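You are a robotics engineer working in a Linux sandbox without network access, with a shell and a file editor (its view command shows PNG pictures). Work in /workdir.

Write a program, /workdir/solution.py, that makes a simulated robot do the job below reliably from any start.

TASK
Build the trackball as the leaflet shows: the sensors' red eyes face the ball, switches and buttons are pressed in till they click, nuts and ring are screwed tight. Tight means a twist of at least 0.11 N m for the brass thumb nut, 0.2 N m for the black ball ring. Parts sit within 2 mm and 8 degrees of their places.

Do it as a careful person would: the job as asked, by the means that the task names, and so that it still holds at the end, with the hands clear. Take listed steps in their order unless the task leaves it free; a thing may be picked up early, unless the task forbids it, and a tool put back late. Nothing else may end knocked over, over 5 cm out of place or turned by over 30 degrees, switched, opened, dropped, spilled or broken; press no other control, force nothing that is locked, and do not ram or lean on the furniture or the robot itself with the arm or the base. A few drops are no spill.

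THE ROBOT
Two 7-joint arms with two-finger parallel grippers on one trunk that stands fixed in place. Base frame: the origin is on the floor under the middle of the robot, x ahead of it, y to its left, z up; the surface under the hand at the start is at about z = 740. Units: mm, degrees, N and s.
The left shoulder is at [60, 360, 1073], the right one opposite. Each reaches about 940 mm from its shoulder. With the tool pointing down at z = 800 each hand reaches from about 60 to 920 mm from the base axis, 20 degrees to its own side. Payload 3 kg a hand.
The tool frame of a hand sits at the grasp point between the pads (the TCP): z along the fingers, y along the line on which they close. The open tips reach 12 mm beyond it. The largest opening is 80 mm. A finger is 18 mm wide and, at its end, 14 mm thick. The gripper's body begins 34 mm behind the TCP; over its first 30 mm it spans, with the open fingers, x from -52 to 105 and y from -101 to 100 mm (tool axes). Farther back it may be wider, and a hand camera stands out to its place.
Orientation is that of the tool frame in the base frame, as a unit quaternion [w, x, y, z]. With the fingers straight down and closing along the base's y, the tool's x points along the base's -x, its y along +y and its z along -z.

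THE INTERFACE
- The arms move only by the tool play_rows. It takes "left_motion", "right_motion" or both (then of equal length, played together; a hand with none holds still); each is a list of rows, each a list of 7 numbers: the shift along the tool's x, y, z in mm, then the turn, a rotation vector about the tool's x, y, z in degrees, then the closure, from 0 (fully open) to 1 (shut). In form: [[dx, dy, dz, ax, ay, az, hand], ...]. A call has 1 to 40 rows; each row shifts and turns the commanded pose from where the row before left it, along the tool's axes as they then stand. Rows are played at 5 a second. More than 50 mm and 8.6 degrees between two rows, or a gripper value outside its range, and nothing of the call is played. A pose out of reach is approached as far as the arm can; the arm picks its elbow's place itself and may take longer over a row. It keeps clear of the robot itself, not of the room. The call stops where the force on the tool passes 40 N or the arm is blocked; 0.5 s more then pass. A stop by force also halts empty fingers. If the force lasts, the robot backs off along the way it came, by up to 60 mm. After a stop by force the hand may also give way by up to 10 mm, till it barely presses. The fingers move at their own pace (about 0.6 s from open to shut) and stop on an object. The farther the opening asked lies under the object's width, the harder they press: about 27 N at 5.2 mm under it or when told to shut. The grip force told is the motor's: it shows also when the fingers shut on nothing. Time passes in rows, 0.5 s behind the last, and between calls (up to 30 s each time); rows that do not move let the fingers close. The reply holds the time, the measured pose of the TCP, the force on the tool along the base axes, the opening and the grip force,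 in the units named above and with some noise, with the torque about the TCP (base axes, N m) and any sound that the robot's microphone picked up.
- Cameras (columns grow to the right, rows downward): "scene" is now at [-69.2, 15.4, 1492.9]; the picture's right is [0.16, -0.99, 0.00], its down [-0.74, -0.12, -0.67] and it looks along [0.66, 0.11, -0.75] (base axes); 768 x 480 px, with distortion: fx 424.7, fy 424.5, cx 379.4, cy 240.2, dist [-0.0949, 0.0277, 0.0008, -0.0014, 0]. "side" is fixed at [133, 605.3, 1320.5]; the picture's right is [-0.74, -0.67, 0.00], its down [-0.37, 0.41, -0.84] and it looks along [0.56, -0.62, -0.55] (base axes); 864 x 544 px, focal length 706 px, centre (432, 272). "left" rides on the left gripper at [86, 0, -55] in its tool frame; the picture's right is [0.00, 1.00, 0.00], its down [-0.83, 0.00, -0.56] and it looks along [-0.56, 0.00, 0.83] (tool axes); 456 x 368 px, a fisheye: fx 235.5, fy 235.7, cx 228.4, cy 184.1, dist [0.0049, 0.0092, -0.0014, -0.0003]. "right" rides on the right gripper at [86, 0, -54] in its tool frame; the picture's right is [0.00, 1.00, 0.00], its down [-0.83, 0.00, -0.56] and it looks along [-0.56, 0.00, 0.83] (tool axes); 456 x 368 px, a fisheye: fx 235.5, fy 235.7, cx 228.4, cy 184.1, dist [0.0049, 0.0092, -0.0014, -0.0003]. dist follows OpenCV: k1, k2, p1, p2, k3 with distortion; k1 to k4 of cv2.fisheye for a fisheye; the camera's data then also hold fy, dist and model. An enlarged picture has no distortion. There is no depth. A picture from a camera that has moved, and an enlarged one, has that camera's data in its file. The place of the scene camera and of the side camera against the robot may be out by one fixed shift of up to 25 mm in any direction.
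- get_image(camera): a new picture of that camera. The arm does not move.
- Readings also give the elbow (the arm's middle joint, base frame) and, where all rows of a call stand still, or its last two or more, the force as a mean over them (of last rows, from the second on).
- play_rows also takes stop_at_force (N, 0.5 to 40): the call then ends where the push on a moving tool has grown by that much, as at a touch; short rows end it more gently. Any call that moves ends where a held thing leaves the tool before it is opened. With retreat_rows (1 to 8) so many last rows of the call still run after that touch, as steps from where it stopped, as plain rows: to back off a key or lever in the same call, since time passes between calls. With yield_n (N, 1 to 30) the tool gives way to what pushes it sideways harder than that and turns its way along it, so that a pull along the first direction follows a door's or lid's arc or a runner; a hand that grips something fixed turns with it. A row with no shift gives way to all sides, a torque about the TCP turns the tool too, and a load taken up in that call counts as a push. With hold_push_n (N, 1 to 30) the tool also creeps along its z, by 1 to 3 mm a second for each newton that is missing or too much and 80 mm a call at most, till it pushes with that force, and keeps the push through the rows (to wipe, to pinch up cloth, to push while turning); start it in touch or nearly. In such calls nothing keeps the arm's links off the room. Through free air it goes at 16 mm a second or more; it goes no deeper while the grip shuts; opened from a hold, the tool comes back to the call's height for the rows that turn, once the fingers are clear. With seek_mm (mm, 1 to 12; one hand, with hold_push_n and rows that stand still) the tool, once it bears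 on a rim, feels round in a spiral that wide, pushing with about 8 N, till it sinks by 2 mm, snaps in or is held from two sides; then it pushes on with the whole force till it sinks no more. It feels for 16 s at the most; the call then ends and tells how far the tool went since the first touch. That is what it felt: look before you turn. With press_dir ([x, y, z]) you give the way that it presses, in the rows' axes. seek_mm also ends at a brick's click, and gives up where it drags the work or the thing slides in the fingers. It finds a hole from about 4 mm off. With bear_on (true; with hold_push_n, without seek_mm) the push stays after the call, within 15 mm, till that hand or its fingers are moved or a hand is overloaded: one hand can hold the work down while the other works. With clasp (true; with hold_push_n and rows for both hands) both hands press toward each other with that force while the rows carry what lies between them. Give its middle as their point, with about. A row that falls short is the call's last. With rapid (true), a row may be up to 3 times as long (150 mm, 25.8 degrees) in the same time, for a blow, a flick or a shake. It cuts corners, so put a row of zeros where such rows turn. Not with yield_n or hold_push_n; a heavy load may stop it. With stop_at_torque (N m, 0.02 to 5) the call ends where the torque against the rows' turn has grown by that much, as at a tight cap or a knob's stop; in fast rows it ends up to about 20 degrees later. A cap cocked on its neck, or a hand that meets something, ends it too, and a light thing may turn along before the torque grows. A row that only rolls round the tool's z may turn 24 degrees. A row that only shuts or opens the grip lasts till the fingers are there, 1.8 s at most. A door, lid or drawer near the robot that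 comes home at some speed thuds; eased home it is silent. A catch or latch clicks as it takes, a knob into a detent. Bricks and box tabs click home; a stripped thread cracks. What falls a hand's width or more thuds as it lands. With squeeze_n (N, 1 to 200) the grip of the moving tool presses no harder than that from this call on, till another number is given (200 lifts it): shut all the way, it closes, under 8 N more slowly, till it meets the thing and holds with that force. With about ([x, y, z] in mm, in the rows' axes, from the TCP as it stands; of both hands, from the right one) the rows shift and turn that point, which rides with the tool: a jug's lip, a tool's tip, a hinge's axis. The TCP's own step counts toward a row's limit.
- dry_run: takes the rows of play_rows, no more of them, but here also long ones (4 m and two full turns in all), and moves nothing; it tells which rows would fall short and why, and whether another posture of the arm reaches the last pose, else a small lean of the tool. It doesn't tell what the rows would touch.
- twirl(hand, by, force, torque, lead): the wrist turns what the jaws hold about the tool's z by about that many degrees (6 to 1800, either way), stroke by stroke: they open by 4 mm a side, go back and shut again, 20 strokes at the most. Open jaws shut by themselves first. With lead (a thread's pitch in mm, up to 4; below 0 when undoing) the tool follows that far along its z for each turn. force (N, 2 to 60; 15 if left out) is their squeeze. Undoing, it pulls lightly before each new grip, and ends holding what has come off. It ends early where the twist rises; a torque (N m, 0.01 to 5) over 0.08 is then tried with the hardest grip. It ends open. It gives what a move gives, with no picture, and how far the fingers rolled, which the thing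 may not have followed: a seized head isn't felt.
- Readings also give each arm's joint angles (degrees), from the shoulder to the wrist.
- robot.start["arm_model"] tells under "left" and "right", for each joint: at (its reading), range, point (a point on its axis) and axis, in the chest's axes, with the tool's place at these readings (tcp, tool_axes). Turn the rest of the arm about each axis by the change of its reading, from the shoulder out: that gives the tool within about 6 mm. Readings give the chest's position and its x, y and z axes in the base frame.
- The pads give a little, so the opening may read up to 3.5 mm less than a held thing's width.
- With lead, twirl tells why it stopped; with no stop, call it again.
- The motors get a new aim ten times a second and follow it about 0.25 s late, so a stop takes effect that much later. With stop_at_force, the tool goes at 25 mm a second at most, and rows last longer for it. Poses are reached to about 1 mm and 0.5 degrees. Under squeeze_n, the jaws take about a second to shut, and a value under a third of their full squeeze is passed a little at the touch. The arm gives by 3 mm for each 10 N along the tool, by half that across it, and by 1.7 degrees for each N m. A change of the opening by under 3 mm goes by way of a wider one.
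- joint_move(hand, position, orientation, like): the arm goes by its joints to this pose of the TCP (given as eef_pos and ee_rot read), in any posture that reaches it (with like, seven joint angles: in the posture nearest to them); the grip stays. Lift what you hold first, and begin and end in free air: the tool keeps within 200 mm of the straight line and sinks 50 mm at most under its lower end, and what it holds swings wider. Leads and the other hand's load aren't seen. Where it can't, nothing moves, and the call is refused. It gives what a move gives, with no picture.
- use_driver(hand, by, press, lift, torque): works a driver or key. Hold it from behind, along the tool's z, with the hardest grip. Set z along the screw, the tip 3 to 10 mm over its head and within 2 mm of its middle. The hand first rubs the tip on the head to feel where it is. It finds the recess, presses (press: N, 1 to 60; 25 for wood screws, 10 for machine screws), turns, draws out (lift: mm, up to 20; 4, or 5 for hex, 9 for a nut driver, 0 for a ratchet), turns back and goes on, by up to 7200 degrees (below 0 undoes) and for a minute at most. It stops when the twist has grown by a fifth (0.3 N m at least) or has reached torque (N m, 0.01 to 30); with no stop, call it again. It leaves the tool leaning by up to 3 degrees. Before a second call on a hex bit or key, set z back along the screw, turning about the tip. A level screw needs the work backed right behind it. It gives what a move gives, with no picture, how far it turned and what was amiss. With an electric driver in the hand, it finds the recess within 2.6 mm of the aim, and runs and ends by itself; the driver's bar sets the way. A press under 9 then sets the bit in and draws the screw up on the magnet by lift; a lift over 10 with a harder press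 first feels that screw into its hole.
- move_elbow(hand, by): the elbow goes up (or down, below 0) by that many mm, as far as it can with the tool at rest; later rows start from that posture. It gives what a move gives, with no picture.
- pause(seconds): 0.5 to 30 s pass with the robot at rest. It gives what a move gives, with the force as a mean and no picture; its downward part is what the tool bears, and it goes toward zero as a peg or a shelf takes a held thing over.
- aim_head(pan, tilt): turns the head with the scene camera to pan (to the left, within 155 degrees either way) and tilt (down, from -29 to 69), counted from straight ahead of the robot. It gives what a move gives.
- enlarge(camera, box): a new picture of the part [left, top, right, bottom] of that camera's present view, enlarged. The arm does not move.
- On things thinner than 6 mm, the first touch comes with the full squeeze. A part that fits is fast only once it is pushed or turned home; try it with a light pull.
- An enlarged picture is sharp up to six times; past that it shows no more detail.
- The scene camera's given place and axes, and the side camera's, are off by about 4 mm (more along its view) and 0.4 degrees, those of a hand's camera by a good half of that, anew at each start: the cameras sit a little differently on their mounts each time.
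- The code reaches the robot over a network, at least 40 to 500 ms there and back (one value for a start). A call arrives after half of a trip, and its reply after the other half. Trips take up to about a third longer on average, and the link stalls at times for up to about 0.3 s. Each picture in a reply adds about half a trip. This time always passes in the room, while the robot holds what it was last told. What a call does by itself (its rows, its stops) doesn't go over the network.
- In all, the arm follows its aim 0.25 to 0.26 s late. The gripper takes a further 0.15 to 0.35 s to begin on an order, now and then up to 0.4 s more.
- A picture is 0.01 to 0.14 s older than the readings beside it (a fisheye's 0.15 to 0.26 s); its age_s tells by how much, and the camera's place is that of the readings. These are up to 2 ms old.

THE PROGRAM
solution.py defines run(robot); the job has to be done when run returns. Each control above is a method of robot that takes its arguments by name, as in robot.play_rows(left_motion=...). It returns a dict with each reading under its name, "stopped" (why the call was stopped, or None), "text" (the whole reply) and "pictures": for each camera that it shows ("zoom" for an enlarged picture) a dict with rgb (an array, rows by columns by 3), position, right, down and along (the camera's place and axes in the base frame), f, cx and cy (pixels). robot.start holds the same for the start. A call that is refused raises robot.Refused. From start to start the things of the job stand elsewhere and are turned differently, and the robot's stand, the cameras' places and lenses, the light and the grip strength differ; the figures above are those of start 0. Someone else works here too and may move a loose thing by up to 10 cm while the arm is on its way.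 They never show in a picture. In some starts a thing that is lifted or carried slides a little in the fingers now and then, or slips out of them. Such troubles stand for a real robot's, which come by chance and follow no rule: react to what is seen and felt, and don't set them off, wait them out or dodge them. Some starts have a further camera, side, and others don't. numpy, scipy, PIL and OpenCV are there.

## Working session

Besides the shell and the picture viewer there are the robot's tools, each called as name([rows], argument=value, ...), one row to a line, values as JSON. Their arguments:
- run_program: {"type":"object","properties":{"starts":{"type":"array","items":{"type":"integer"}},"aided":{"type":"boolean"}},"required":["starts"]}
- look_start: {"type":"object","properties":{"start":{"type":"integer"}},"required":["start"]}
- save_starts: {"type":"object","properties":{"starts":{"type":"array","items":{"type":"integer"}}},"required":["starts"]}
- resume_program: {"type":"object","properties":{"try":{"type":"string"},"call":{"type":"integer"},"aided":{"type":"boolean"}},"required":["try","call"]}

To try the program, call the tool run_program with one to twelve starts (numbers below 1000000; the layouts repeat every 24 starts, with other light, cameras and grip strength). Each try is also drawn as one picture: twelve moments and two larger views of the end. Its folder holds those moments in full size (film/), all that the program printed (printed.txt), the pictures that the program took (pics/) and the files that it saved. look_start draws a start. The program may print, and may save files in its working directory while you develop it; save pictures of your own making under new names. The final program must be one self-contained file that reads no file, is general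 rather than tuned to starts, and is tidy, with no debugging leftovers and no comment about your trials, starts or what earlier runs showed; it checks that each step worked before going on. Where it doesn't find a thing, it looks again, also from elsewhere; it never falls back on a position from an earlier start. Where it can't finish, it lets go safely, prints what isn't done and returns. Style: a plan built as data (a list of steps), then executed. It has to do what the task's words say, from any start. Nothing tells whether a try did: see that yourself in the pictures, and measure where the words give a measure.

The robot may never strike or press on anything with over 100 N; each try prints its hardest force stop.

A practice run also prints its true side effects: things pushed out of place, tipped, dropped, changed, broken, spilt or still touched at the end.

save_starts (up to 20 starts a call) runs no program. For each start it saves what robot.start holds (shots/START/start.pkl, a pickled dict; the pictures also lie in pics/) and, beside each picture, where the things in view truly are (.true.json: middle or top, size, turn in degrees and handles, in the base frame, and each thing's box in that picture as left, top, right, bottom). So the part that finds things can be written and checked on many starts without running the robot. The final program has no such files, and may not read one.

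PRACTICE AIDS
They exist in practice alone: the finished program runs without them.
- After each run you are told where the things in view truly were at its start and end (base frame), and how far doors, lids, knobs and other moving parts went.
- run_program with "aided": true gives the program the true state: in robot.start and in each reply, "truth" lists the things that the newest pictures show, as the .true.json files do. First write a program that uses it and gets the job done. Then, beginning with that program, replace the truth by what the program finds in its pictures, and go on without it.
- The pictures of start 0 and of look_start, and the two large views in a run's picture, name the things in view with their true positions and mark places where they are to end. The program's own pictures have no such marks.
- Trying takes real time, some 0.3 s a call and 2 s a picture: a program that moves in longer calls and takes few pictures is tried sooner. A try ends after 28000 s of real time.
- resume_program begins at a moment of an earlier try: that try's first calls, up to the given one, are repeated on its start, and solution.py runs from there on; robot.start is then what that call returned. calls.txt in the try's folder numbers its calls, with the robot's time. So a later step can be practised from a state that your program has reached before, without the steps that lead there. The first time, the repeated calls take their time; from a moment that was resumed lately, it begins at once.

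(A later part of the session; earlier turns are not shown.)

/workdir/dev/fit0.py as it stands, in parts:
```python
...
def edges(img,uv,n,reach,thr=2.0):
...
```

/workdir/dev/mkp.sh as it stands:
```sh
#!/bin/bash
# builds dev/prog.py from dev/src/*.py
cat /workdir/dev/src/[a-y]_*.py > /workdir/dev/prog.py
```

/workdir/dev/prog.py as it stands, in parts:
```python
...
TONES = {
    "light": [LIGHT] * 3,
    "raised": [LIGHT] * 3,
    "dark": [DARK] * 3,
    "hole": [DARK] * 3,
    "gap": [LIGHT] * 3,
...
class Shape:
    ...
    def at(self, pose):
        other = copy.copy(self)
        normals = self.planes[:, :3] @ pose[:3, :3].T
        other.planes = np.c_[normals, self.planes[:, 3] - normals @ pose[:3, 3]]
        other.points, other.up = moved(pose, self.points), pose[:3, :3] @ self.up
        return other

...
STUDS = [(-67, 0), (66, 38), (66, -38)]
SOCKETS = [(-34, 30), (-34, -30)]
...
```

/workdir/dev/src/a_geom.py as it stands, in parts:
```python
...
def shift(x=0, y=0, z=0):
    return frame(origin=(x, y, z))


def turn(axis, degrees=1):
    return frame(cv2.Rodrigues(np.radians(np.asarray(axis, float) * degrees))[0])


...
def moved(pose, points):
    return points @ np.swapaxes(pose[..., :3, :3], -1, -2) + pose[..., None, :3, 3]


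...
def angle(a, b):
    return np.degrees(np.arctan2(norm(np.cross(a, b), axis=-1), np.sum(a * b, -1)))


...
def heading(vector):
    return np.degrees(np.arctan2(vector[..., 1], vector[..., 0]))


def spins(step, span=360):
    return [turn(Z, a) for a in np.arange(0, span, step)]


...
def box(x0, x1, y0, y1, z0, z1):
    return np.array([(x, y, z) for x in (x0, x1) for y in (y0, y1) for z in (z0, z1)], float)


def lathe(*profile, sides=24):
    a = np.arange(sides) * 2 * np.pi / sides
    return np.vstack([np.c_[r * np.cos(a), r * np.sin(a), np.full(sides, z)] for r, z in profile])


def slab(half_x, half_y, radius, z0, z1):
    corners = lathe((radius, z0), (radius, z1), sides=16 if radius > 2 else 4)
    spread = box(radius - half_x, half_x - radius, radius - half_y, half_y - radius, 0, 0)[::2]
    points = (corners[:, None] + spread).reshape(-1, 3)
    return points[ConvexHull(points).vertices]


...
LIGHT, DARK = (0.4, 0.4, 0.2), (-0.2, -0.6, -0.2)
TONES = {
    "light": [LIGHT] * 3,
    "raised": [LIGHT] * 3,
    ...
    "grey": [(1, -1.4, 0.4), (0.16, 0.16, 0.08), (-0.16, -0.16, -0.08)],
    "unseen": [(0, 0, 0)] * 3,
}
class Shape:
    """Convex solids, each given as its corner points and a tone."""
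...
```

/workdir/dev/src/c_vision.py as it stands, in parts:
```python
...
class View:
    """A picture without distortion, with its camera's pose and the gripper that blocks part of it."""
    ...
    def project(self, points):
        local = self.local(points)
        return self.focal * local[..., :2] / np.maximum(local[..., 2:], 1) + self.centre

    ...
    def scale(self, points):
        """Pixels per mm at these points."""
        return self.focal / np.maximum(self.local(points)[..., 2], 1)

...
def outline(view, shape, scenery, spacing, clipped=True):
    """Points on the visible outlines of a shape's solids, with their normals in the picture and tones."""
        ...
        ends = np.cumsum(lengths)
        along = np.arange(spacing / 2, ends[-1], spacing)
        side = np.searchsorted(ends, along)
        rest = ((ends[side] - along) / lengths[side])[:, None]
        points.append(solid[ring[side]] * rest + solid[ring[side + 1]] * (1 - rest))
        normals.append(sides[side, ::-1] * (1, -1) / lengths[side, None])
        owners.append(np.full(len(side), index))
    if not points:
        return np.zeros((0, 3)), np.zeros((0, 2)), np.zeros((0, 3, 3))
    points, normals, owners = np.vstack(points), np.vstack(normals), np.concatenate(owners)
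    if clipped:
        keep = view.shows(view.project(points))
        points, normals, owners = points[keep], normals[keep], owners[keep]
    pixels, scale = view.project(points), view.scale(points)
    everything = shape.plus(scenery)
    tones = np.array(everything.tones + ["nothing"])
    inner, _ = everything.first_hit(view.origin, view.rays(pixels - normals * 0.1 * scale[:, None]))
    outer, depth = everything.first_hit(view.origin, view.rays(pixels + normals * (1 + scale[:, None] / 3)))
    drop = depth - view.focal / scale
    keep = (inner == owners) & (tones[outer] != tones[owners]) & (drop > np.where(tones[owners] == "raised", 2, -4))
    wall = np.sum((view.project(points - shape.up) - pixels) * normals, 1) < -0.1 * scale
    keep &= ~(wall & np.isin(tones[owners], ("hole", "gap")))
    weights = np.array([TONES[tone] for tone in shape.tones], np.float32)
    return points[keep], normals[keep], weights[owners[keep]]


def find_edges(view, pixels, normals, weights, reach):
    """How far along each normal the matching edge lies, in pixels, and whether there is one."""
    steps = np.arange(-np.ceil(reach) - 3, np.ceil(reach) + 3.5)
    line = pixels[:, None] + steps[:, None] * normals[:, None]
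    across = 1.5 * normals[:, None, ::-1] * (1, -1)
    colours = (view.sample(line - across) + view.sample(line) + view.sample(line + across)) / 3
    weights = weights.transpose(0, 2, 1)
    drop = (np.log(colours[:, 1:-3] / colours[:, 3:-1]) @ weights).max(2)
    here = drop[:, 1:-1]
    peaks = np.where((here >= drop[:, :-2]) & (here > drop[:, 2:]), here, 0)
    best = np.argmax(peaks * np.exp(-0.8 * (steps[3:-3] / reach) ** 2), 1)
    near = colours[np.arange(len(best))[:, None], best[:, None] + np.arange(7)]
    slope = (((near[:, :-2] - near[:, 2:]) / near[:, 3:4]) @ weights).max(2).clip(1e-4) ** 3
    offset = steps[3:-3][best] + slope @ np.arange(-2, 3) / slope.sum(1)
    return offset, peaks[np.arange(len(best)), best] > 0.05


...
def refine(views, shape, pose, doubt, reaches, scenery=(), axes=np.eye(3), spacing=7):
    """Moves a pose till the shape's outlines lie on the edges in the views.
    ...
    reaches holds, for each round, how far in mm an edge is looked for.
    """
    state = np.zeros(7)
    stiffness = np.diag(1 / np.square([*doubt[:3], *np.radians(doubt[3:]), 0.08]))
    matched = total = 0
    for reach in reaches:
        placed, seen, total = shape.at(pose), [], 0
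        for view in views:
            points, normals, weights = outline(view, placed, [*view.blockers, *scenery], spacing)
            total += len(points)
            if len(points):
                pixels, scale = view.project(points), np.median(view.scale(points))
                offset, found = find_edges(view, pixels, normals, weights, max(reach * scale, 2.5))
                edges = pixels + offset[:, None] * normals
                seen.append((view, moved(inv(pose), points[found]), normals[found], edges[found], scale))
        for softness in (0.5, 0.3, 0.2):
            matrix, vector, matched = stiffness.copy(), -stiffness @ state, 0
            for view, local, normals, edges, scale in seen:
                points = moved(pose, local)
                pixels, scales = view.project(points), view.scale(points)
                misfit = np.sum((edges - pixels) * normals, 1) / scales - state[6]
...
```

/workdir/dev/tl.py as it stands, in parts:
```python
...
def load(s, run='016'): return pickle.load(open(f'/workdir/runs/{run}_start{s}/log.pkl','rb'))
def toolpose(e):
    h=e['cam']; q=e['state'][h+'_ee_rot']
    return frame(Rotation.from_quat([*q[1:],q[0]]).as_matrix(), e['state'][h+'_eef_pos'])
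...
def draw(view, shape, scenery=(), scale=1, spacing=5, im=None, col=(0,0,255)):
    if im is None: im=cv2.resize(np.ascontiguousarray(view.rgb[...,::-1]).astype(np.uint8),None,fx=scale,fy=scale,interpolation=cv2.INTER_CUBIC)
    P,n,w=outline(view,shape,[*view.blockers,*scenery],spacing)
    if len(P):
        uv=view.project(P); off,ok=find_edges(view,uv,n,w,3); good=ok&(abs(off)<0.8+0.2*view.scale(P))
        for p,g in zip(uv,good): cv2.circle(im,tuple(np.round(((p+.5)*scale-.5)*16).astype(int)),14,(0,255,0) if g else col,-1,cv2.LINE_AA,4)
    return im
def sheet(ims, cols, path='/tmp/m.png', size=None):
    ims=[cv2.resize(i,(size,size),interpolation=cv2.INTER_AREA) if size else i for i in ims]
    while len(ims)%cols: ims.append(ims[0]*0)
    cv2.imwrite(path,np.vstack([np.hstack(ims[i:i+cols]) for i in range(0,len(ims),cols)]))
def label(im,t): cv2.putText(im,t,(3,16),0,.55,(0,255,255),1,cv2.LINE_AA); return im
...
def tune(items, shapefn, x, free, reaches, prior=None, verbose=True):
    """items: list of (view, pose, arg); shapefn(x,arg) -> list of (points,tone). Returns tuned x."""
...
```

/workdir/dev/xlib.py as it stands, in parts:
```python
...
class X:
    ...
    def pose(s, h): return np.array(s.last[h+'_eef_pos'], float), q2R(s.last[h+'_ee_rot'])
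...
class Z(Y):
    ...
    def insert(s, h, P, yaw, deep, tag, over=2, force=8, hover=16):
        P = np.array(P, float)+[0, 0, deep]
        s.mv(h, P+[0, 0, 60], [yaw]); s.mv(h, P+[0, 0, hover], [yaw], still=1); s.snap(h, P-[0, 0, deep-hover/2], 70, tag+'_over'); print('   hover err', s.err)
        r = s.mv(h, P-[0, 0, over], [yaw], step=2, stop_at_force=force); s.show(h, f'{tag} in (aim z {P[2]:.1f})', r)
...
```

```bash
cd /workdir/dev; python - <<'E'
s=open('src/c_vision.py').read()
s=s.replace('''        return np.zeros((0, 3)), np.zeros((0, 2)), np.zeros((0, 3, 3))''','''        return np.zeros((0, 3)), np.zeros((0, 2)), np.zeros(0, str)''')
s=s.replace('''    weights = np.array([TONES[tone] for tone in shape.tones], np.float32)
    return points[keep], normals[keep], weights[owners[keep]]''','''    return points[keep], normals[keep], tones[owners[keep]]''')
s=s.replace("def find_edges(view, pixels, normals, weights, reach):","def find_edges(view, pixels, normals, tones, reach):")
s=s.replace("    weights = weights.transpose(0, 2, 1)\n","    weights = np.array([TONES[tone] for tone in tones], np.float32).transpose(0, 2, 1)\n")
s=s.replace("points, normals, weights = outline(view, placed","points, normals, tones = outline(view, placed").replace("find_edges(view, pixels, normals, weights, max","find_edges(view, pixels, normals, tones, max")
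s+='''

def grid(centre, spans, step):
    lines = [c + step * np.arange(-(span // step), span // step + 1) for c, span in zip(centre, spans)]
    return np.stack(np.meshgrid(*lines), -1).reshape(-1, 3)


def edge_maps(view, zoom, corner, size):
    """A function that tells, for a tone and one of 16 directions, where a shrunk picture has such edges."""
    small = cv2.resize(view.smooth, None, fx=zoom, fy=zoom, interpolation=cv2.INTER_AREA)
    small = cv2.warpAffine(small, np.c_[np.eye(2), -corner], tuple(size), borderMode=cv2.BORDER_REPLICATE)
    slopes = np.stack([cv2.Sobel(np.log(small), cv2.CV_32F, dx, 1 - dx, scale=0.25) for dx in (1, 0)])

    @lru_cache(maxsize=None)
    def edge_map(tone, direction):
        dx, dy = slopes @ np.array(sorted(set(TONES[tone])), np.float32).T
        strength = np.hypot(dx, dy) + 1e-6
        cosine = -(dx * np.cos(direction * np.pi / 8) + dy * np.sin(direction * np.pi / 8)) / strength
        response = (cosine.clip(0) ** 6 * np.tanh(strength / 0.25)).max(2).astype(np.float32)
        return (response + cv2.dilate(response, np.ones((3, 3)))) / 2

    return edge_map


def search(views, shape, turns, centres, step, count, anchor=None):
    """The likeliest poses of a shape, out of these orientations at any of these centres."""
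    anchor = centres.mean(0) if anchor is None else anchor
    scores = np.zeros((len(turns), len(centres)), np.float32)
    for view in views:
        zoom = 1 / (view.scale(anchor) * step)
        spacing = norm(shape.points, axis=1).max() * view.scale(anchor) / 9
        margin = int(2 * norm(shape.points, axis=1).max() / step) + 4
        spots = np.round((view.project(centres) + 0.5) * zoom - 0.5).astype(int)
        low = spots.min(0)
        columns, rows = np.ptp(spots, axis=0) + 1
        edge_map = edge_maps(view, zoom, low - margin, np.array([columns, rows]) + 2 * margin)
        for score, rotation in zip(scores, turns):
            points, normals, tones = outline(view, shape.at(shift(*anchor) @ rotation), [], spacing, False)
            offsets = np.round((view.project(points) - view.project(anchor)) * zoom).astype(int) + margin
            directions = np.round(heading(normals) / 22.5).astype(int) % 16
            votes = np.zeros((rows, columns), np.float32)
            for (x, y), tone, direction in zip(offsets.clip(0, 2 * margin), tones, directions):
                votes += edge_map(tone, direction)[y:y + rows, x:x + columns]
            score += votes[spots[:, 1] - low[1], spots[:, 0] - low[0]] / (len(points) + 4)
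    return [shift(*centres[scores[i].argmax()]) @ turns[i] for i in np.argsort(-scores.max(1))[:count]]
'''
open('src/c_vision.py','w').write(s)
E
./mkp.sh
cat > t6.py <<'E'
from tl import *
def pad(width):
    out=[]
    for s in (1,-1):
        prof=lambda y0,y1:np.array([(a*b,s*(width/2+y),z) for a,z in ((8.6,-5.6),(8.6,8.1),(7.55,10.55),(5.1,11.6)) for b in (1,-1) for y in (y0,y1)])
        out+=[(prof(.1,9.6),'dark'),(prof(9.6,14.4),'unseen'),(np.array([(b*8.6,s*(width/2+y),z) for b in (1,-1) for y,z in ((8.1,-5.6),(15.8,-5.6),(17.3,-25),(29.4,-25))]),'unseen')]
    return Shape(out)
data=[]; Ms=pickle.load(open('Ms.pkl','rb')); mounts={}
for s in range(12):
    L=load(s)
    for h in ('left','right'):
        N,_=Ms[s,h]; e=[e for e in L if e['cam']==h and e['tag']=='fingers70'][0]; p=e['pic']
        v=View(p['rgb'],N,p['f'],(p['cx']-.5,p['cy']-.5))
        f=refine([v],pad(e['state'][h+'_width']).at(inv(N)),N,(2.5,2.5,5,.15,.15,.2),(6,4,3,2,1,.6,.6),axes=N[:3,:3],spacing=4)
        mounts[s,h]=N@inv(f.pose)@N
pickle.dump(mounts,open('mounts.pkl','wb'))
E
python t6.py
cat >> tl.py <<'E'
def cview(e,s):
    global MOUNTS
    if 'MOUNTS' not in globals(): MOUNTS=pickle.load(open('/workdir/dev/mounts.pkl','rb'))
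    p=e['pic']; T=toolpose(e); b=[gripper(e['state'][e['cam']+'_width']).at(T)] if 'gripper' in globals() else []
    return View(p['rgb'],T@MOUNTS[s,e['cam']],p['f'],(p['cx']-.5,p['cy']-.5),b)
def closeups(name, starts=range(12)):
    for s in starts:
        L=load(s)
        for i,e in enumerate(L):
            if e['tag']==name+'0' and i+2<len(L): yield s,[cview(q,s) for q in L[i:i+3]],e['part'],L[i:i+3]
E
python - <<'E'
import sys; sys.path.insert(0,'/workdir/dev')
from tl import *
ims=[]
for name,sel in (('switch',[11]),('sensor',[3]),('nut',[2]),('button',[9,7,1]),('ring',[0])):
    for s,V,t,_ in closeups(name,sel):
        if t['tilt']>15 or name=='ring':
            for v in V[:2]: ims.append(label(v.rgb[...,::-1].copy(),f"{s} {name} {t['tilt']}"))
for s,V,t,_ in closeups('cover',[5]): ims+= [v.rgb[...,::-1].copy() for v in V[:2]]
sheet(ims,4,size=400)
E
```

```text
(no output)
```

View /tmp/m.png

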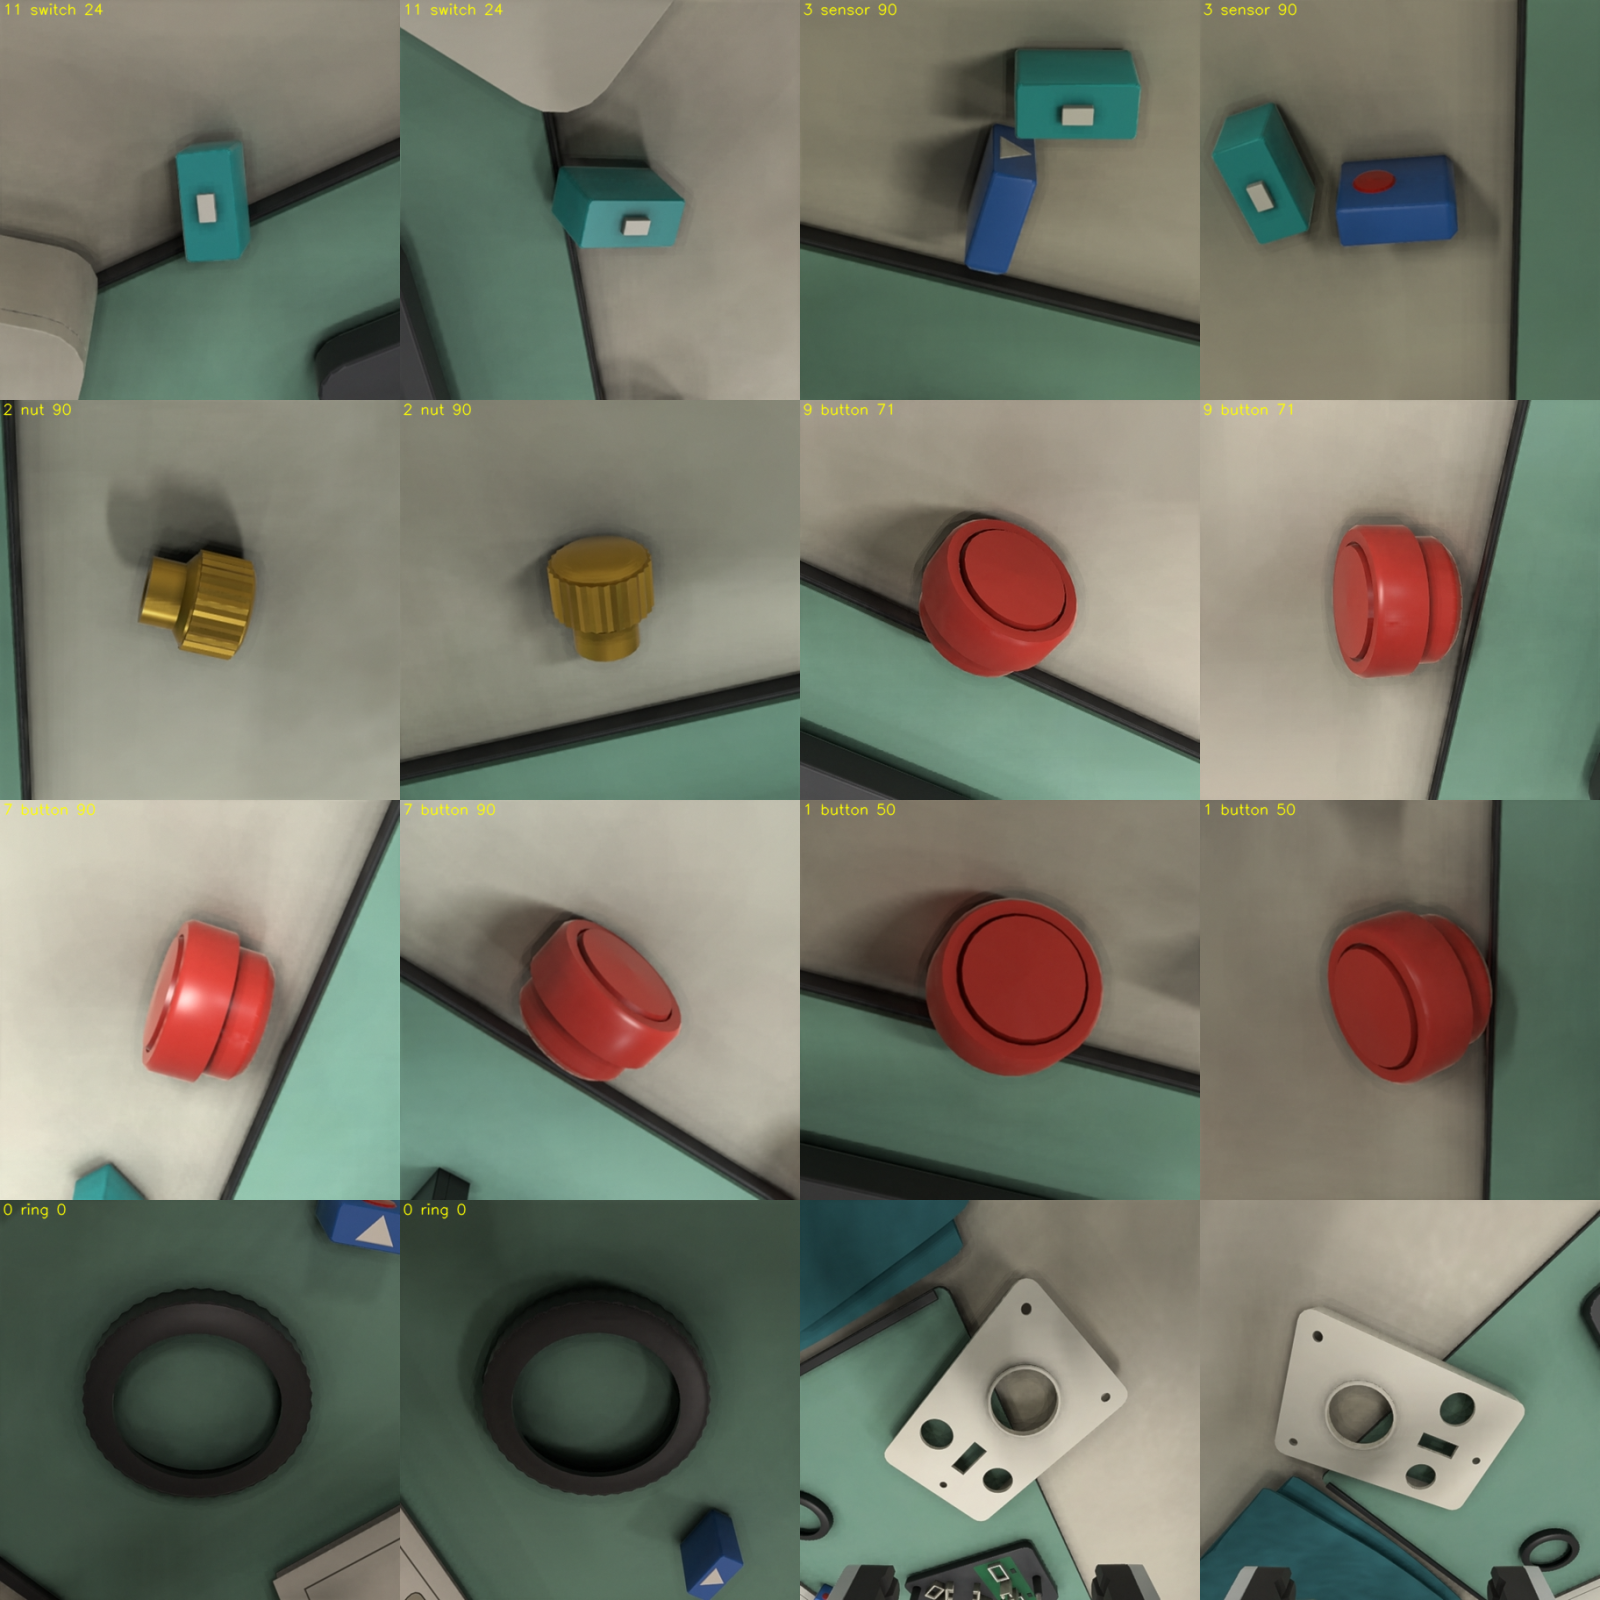

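```bash
cd /workdir/dev; python - <<'E'
s=open('src/a_geom.py').read()
s=s.replace('''    "unseen":''','''    "black": [(1.5, -2, 0.5), DARK, DARK],
    "white": [LIGHT, (0.8, 0.8, 0.4), (1, -1.4, 0.4)],
    "unseen":''')
open('src/a_geom.py','w').write(s)
E
./mkp.sh
cat > pm.py <<'E'
from tl import *
def bevel(hx,hy,z0,z1,b): return np.vstack([box(-hx+b,hx-b,-hy+b,hy-b,z0,z1),box(-hx,hx,-hy+b,hy-b,z0+b,z1-b),box(-hx+b,hx-b,-hy,hy,z0+b,z1-b)])
def disc(r,z,x=0,y=0,n=24): return lathe((r,z-.1),(r,z),sides=n)+(x,y,0)
P={}
P['sensor']=(lambda x,_:[(bevel(x['a'],x['b'],-x['c'],x['c'],x['bv']),'blue'),
   (np.array([(u,v,x['c']+z) for u,v in((-x['d'],x['e']),(x['d'],x['e']),(0,-x['f'])) for z in (0,.1)]),'light'),
   (moved(shift(0,-x['b'],x['ez'])@turn(X,90),lathe((x['er'],0),(x['er'],x['eh']),sides=16)),'red')],dict(a=9,b=4,c=10.2,bv=.4,d=4.16,e=2.65,f=3.17,ez=3.5,er=4,eh=.3))
P['switch']=(lambda x,_:[(bevel(x['a'],x['b'],-x['c0'],6.25,x['bv']),'teal'),(box(-x['d'],x['d'],-x['e'],x['e'],6.25,x['f'])+(x['dx'],0,0),'light')],dict(a=10,b=5,c0=6.75,bv=.3,d=2.3,e=1.55,f=8.25,dx=0))
P['button']=(lambda x,_:[(lathe((x['a']-x['ab'],-x['z0']),(x['a'],-x['z0']+x['ab']),(x['a'],x['z1'])),'red'),(lathe((x['c']-.3,x['z1']),(x['c'],x['z1']+.3),(x['c'],x['z2']),(x['c2'],8.75),sides=32),'red'),(disc(x['g'],8.85),'light')],dict(a=11.7,ab=1,z0=8.75,z1=-1.35,c=14,z2=6.75,c2=12,g=10.2))
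P['nut']=(lambda x,_:[(lathe((x['a'],-x['z0']),(x['a'],x['z1'])),'yellow'),(lathe((x['a'],x['z1']),(x['c'],x['z3']),(x['c'],x['z2']),(x['c2'],9)),'yellow')],dict(a=5.6,z0=9,z1=-2.5,z3=-1,c=8.9,z2=7.5,c2=5))
P['ring']=(lambda x,_:[(lathe((x['a'],-5),(x['a'],x['z']),(x['b'],x['z2']),sides=48),'black'),(disc(x['g'],x['z2']+.1,n=40),'gap')],dict(a=28.8,z=3,b=25,z2=5,g=21))
from scipy.spatial import ConvexHull
k=np.arange(300)+.5; zz=1-k/150; SPH=np.c_[np.sqrt(1-zz**2)*np.cos(k*2.399963),np.sqrt(1-zz**2)*np.sin(k*2.399963),zz]
P['ball']=(lambda x,_:[(SPH*x['a'],'yellow')],dict(a=22.1))
P['roller']=(lambda x,_:[(lathe((x['a'],-x['c']),(x['a'],x['c'])),'grey')]+[(lathe((x['b']-x['v'],s*x['c']),(x['b'],s*(x['c']+x['v'])),(x['b'],s*(x['d']-x['v'])),(x['b']-x['v'],s*x['d'])),'grey') for s in(1,-1)],dict(a=5.2,b=7,c=11,d=15.6,v=.6))
P['wheel']=(lambda x,_:[(lathe((x['a']-x['v'],-x['c']),(x['a'],x['v']-x['c']),(x['a'],x['c']-x['v']),(x['a']-x['v'],x['c']),sides=32),'grey'),(lathe((x['b'],-x['d']),(x['b'],x['d']),sides=12),'light')]+[(disc(x['h'],x['c']+.1)*(1,1,s),'raised'[:0]+'white') for s in (1,-1)],dict(a=14,b=2.5,c=4.5,d=10.8,v=1,h=9))
P['cover']=(lambda x,_:[(slab(x['a'],x['b'],x['r'],-x['h'],0),'white'),(disc(x['bh'],x['cz']+.1,x['bu'],n=40),'hole'),(lathe((x['cr'],0),(x['cr'],x['cz']),sides=32)+(x['bu'],0,0),'unseen')]+[(disc(x['sr'],.1,u,v,12),'hole') for u,v in STUDS]+[(disc(x['kr'],.1,u,v),'hole') for u,v in SOCKETS]+[(box(-x['sx'],x['sx'],-x['sy'],x['sy'],0,.1)+(-34,0,0),'hole')],dict(a=78.6,b=50.6,r=8.5,h=25.5,bh=22.6,cz=3.5,bu=26,cr=24.5,sr=3.1,kr=12,sx=14.5,sy=6))
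def lean_set(step):
    out=[np.eye(4),turn(X,180)]
    for t in np.arange(step,179,step):
        n=int(round(360*np.sin(np.radians(t))/step))
        out+=[turn(Z,a)@turn(X,t) for a in np.arange(n)*360/n]
    return out
FLIPS=[np.eye(4),turn(X,180),turn(Y,180),turn(Z,180)]
def turns(name):
    if name in('sensor','switch'): return [s@r for r in (np.eye(4),turn(X,90),turn(Y,90)) for s in spins(10,180)]+[l@s for l in lean_set(22.5) if .99>l[2,2]>-.01 for s in spins(22.5,180)]
    if name in('nut','button'): return lean_set(15)
    if name in('roller','wheel'): return [s@turn(X,90) for s in spins(10,180)]
    if name=='cover': return spins(5)
    return [np.eye(4)]
def locate(name,V,guess,scenery=()):
    S=Shape(P[name][0](P[name][1],0)); big=name=='cover'
    c=search(V,S,turns(name),grid(guess,(12,12,8),3 if big else 1.3),3 if big else 1.3,4)
    fits=[refine(V,S,p,(5,5,5,15,15,15),(6,4,2,1,.7) if big else (2.5,2,1.2,.6),scenery) for p in c]
    b=max(fits,key=lambda f:f.merit)
    if name in('sensor','switch'):
        fits=[refine(V,S,b.pose@f,(5,5,5,15,15,15),(1.2,.6)) for f in FLIPS]; b=max(fits,key=lambda f:f.merit)
    return b,fits,S
if __name__=='__main__':
    rng=np.random.default_rng(0)
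    for name in sys.argv[1:]:
        items=[]; ims=[]; t0=time.time(); n=0; Q=[]; Dd=[]
        for s,V,t,E in closeups(name):
            if name=='roller' and n%3: n+=1; continue
            n+=1
            g=np.array(t['centre'])+rng.uniform(-5,5,3)+((0,0,11) if name=='cover' else 0)
            b,fits,S=locate(name,V[:2],g); tilt=angle(b.pose[:3,2],Z)
            f3=refine(V[2:],S,b.pose,(1,1,.1,.1,.1,1),(1.2,.6)); d=b.pose[:3,3]-t['centre']; Q.append(b.quality); Dd.append(np.r_[d,(f3.pose-b.pose)[:2,3]])
            bad=abs(tilt-(90 if name in('roller','wheel') else t['tilt']))>3 and name!='ball' or b.quality<.7 or abs(d[:2]).max()>1.3
            if bad or t['tilt']>15 and name not in('roller','wheel','ball'): print(name,s,'BAD' if bad else '',d,round(tilt,1),t['tilt'],round(b.quality,2),[round(f.merit) for f in fits])
            if bad or not ims: ims+=[label(draw(v,S.at(b.pose)),f'{name}{s} {b.quality:.2f}') for v in V[:2]]
            if not bad: items+=[(v,b.pose,0) for v in V[:2]]
        print(name,'q',np.mean(Q).round(2),np.min(Q).round(2),'d',np.median(Dd,0),np.std(Dd,0),'t',round((time.time()-t0)/len(Q),2))
        x=tune(items,P[name][0],P[name][1],list(P[name][1]),(1.2,.7),verbose=False); print('   ',{k:round(float(v),2) for k,v in x.items()})
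        sheet(ims[:8],2,f'/tmp/{name}.png')
E
python pm.py sensor switch button nut > /tmp/o1 2>&1 & python pm.py ring ball roller wheel cover > /tmp/o2 2>&1; wait; cat /tmp/o1 /tmp/o2
```

```text
sensor 3  [-0.28  0.11  0.15] 90.1 90 0.87 [31, 54, 29, 26]
sensor 8  [-0.98 -0.08  0.1 ] 90.3 90 0.96 [88, 55, 29, 54]
sensor 10 BAD [-0.72  0.32  2.68] 88.2 0 0.59 [8, -8, 8, -9]
sensor q 0.93 0.59 d [-0.    0.08  0.7   0.16  0.01] [0.28 0.27 0.57 0.33 0.21] t 0.92
    {'a': 8.91, 'b': 3.92, 'c': 10.13, 'bv': 0.44, 'd': 3.99, 'e': 2.56, 'f': 2.99, 'ez': 3.58, 'er': 3.83, 'eh': 0.4}
switch 0 BAD [-0.24 -0.66  0.18] 178.0 0 0.8 [33, 35, 35, 33]
switch 0 BAD [ 0.19 -0.39 -0.24] 178.6 0 0.9 [47, 47, 47, 47]
switch 1 BAD [-0.23 -0.33 -0.77] 179.1 0 0.85 [36, 43, 43, 36]
switch 3 BAD [-0.92  0.31  0.99] 6.7 0 0.69 [24, 21, 21, 24]
switch 4 BAD [-0.49  0.17  0.52] 3.1 0 0.87 [52, 46, 46, 52]
switch 4 BAD [-0.35 -0.04 -0.93] 178.8 0 0.91 [47, 49, 49, 47]
switch 5 BAD [-0.21  0.2  -1.22] 178.8 0 0.87 [42, 43, 43, 42]
switch 6 BAD [ 0.12  0.13 -0.12] 178.4 0 0.91 [35, 48, 48, 35]
switch 6 BAD [-0.28  0.39  0.84] 1.2 0 0.65 [17, 12, 12, 17]
switch 9 BAD [ 0.01 -0.12  0.55] 177.4 0 0.91 [47, 47, 47, 47]
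switch 10 BAD [ 0.37 -0.57 -0.25] 179.5 0 0.78 [18, 34, 34, 18]
switch 11  [-0.88  0.27  0.56] 23.6 24 0.77 [36, 33, 33, 36]
switch 11 BAD [ 0.1  -0.11  0.63] 179.2 0 0.82 [34, 35, 35, 34]
switch q 0.82 0.65 d [-0.19  0.1   0.56  0.02 -0.03] [0.32 0.28 0.67 0.25 0.22] t 0.7
    {'a': 9.8, 'b': 4.9, 'c0': 6.95, 'bv': -0.06, 'd': 2.26, 'e': 1.44, 'f': 8.19, 'dx': -0.02}
button 0 BAD [-0.73  0.76  4.59] 161.4 0 0.66 [12, 15, 10, 23]
button 0 BAD [-1.49 -0.08  4.6 ] 149.5 0 0.65 [16, 20, 20, 0]
button 1 BAD [-1.46 -0.24  2.1 ] 165.1 50 0.62 [-1, 8, 15, -15]
button 1 BAD [-0.3  -0.23  4.26] 159.9 0 0.63 [4, 13, 11, 18]
button 2 BAD [-0.16 -0.1   3.64] 160.5 0 0.68 [14, 26, 9, 18]
button 2 BAD [-0.93  0.72  4.57] 154.5 0 0.67 [24, 4, 10, 4]
button 3 BAD [-0.25 -0.6   3.44] 161.3 0 0.72 [18, 35, 22, 9]
button 3 BAD [ 0.04 -0.2   2.91] 149.1 0 0.66 [20, 9, 21, 10]
button 4 BAD [-0.07  0.9   3.25] 165.4 23 0.66 [2, 13, 22, 10]
button 4 BAD [-0.48 -0.05  3.1 ] 160.9 0 0.67 [11, 24, 8, 17]
button 5 BAD [-1.34  0.82  3.61] 134.4 0 0.72 [32, 30, 29, 26]
button 5 BAD [-0.73  0.67  1.91] 141.1 8 0.64 [7, 5, 6, 19]
button 6 BAD [-1.27  0.37  4.17] 154.4 0 0.64 [19, 10, 0, 14]
button 6 BAD [-0.89  0.27  3.92] 156.8 0 0.67 [24, 15, 12, 2]
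button 7 BAD [ 0.66 -0.57 -0.09] 91.2 90 0.68 [-3, -7, 32, 33]
button 7 BAD [-0.28 -0.    3.23] 162.4 0 0.67 [24, 16, 18, 19]
button 8 BAD [0.06 0.74 3.65] 147.8 0 0.72 [24, 21, 20, 31]
button 8 BAD [-1.04  1.28  5.35] 158.7 23 0.73 [27, 7, 37, 12]
button 9 BAD [-0.45  0.39  0.44] 104.4 71 0.49 [-18, -7, -9, -32]
button 9 BAD [-0.82 -0.54  4.46] 150.6 6 0.63 [6, 4, 13, 16]
button 10 BAD [-0.24 -0.05  3.42] 153.7 0 0.65 [7, 20, 10, 18]
button 10 BAD [-0.51 -0.11  3.92] 143.0 0 0.74 [15, 36, -4, 29]
button 11 BAD [-0.18 -0.06  3.51] 162.2 0 0.7 [29, 11, 12, 10]
button 11 BAD [-0.53 -0.17  3.34] 161.4 0 0.7 [21, 10, 29, 13]
button q 0.67 0.49 d [-0.5  -0.05  3.56 -0.    0.13] [0.52 0.51 1.23 0.2  0.26] t 0.45
Traceback (most recent call last):
  File "/workdir/dev/pm.py", line 54, in <module>
    x=tune(items,P[name][0],P[name][1],list(P[name][1]),(1.2,.7),verbose=False); print('   ',{k:round(float(v),2) for k,v in x.items()})
  File "/workdir/dev/tl.py", line 50, in tune
    r=res(x); J=np.stack([(res({**x,k:x[k]+.02})-r)/.02 for k in free],1); d=np.zeros(len(free))
  File "/workdir/dev/tl.py", line 49, in res
    return np.concatenate(r)
           ~~~~~~~~~~~~~~^^^
ValueError: need at least one array to concatenate
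ring 0 BAD [-0.35 -0.52  1.39] 2.9 0 0.63 [28]
ring 1 BAD [-0.5   0.15  0.67] 3.4 0 0.57 [9]
ring 2 BAD [-0.83  0.18  1.18] 3.0 0 0.54 [-2]
ring 3 BAD [ 2.26 -2.43 -2.18] 1.4 0 0.43 [-34]
ring 4 BAD [-0.67  0.06  1.08] 3.2 0 0.59 [13]
ring 5 BAD [-0.43 -0.08  0.4 ] 3.6 0 0.53 [-3]
ring 6 BAD [-0.39 -0.37  1.03] 2.8 0 0.57 [7]
ring 7 BAD [-0.53  0.13  0.91] 2.6 0 0.59 [14]
ring 8 BAD [-0.35  0.29  0.81] 3.1 0 0.54 [-1]
ring 9 BAD [-0.7   0.28  1.62] 2.6 0 0.61 [22]
ring 10 BAD [ 3.21 -2.31 -3.36] 1.0 0 0.34 [-57]
ring 11 BAD [ 0.03 -0.79  1.52] 2.4 0 0.6 [18]
ring q 0.55 0.34 d [-0.41 -0.01  0.97 -0.03 -0.2 ] [1.23 0.92 1.49 0.26 0.29] t 0.12
Traceback (most recent call last):
  File "/workdir/dev/pm.py", line 54, in <module>
    x=tune(items,P[name][0],P[name][1],list(P[name][1]),(1.2,.7),verbose=False); print('   ',{k:round(float(v),2) for k,v in x.items()})
  File "/workdir/dev/tl.py", line 50, in tune
    r=res(x); J=np.stack([(res({**x,k:x[k]+.02})-r)/.02 for k in free],1); d=np.zeros(len(free))
  File "/workdir/dev/tl.py", line 49, in res
    return np.concatenate(r)
           ~~~~~~~~~~~~~~^^^
ValueError: need at least one array to concatenate
```

```bash
cd /workdir/dev; python - <<'E'
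s=open('src/a_geom.py').read()
s=s.replace('''    "light": [LIGHT] * 3,''','''    "light": [LIGHT, (1, 0, 0), (1, 0, 0)],''')
open('src/a_geom.py','w').write(s)
E
./mkp.sh; cat > t7.py <<'E'
from pm import *
OFFS=dict(switch=8.25,sensor=10.2,button=8.75,nut=9,ring=5,ball=22,cover=25.5,roller=11.8,wheel=15.8)
for name in sys.argv[1:]:
    fn,x=P[name]; data=[]
    for s,V,t,E in closeups(name,(0,1,2,3,7,8,9,11)):
        c=np.array(t['centre'],float)
        if name in('roller','wheel'): c[2]=747+OFFS[name]; data.append((V,shift(*c)@turn(X,90),.05)); continue
        if t['tilt']==0 or name=='ball':
            z=min((740,747),key=lambda z:abs(z-t['foot_top_z'][0]))
            if abs(z-t['foot_top_z'][0])<1.1: c[2]=z+OFFS[name]; data.append((V,shift(*c)@turn(Z,t['yaw']+(90 if name=='cover' else 0)),.05))
        elif name in('nut','button') and t['tilt']>45:
            S=Shape([q for q in fn(x,0) if q[1]!='light'])
            ps=search(V[:2],S,[l for l in lean_set(10) if abs(angle(l[:3,2],Z)-t['tilt'])<6],grid(c,(2,2,2),1),1,1); data.append((V,ps[0],5))
    data=data[:24]
    for it in range(3):
        S=Shape(fn(x,0)); items=[]; Q=[]
        for k,(V,T,sd) in enumerate(data):
            f=refine(V,S,T,(1,1,.05 if sd<1 else 1,sd,sd,2),(1.5,1,.6)); items+=[(v,f.pose,0) for v in V]; Q.append(f.quality)
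        x=tune(items,fn,x,list(x),(1.5,1) if it==0 else (.8,),verbose=False)
    print(name,np.mean(Q).round(2),np.min(Q).round(2),'dict('+','.join(f'{k}={v:.2f}' for k,v in x.items())+')')
    S=Shape(fn(x,0)); idx=[0,4,len(items)-3,len(items)-8]
    sheet([label(draw(items[i][0],S.at(items[i][1])),name) for i in idx],4,f'/tmp/{name}.png')
E
python t7.py switch button nut sensor > /tmp/o1 2>&1 & python t7.py ring ball roller wheel cover > /tmp/o2 2>&1; wait; cat /tmp/o1 /tmp/o2
python -c "
import cv2,numpy as np
cv2.imwrite('/tmp/m.png',np.vstack([cv2.imread(f'/tmp/{n}.png') for n in ('switch','button','nut','ring')]))
cv2.imwrite('/tmp/m2.png',np.vstack([cv2.imread(f'/tmp/{n}.png') for n in ('roller','wheel','cover')]))"
```

```text
switch 0.92 0.73 dict(a=8.76,b=3.75,c0=5.73,bv=-1.04,d=2.41,e=1.44,f=8.95,dx=-0.00)
button 0.88 0.73 dict(a=11.60,ab=1.39,z0=8.46,z1=-1.53,c=13.84,z2=7.32,c2=12.56,g=10.23)
nut 0.89 0.62 dict(a=5.87,z0=9.31,z1=-2.80,z3=-0.99,c=8.91,z2=7.79,c2=4.87)
sensor 0.8 0.5 dict(a=8.92,b=3.89,c=10.34,bv=0.43,d=4.09,e=2.65,f=3.07,ez=3.96,er=3.74,eh=0.53)
ring 0.85 0.73 dict(a=29.42,z=3.57,b=25.00,z2=3.26,g=20.84)
ball 0.76 0.55 dict(a=21.72)
roller 0.85 0.65 dict(a=5.00,b=6.97,c=11.18,d=15.88,v=0.29)
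wheel 0.8 0.66 dict(a=14.00,b=2.48,c=4.49,d=10.82,v=0.95,h=9.49)
cover 0.95 0.84 dict(a=79.08,b=51.08,r=9.09,h=23.43,bh=22.70,cz=3.39,bu=26.18,cr=24.50,sr=2.97,kr=12.14,sx=14.41,sy=6.02)
```

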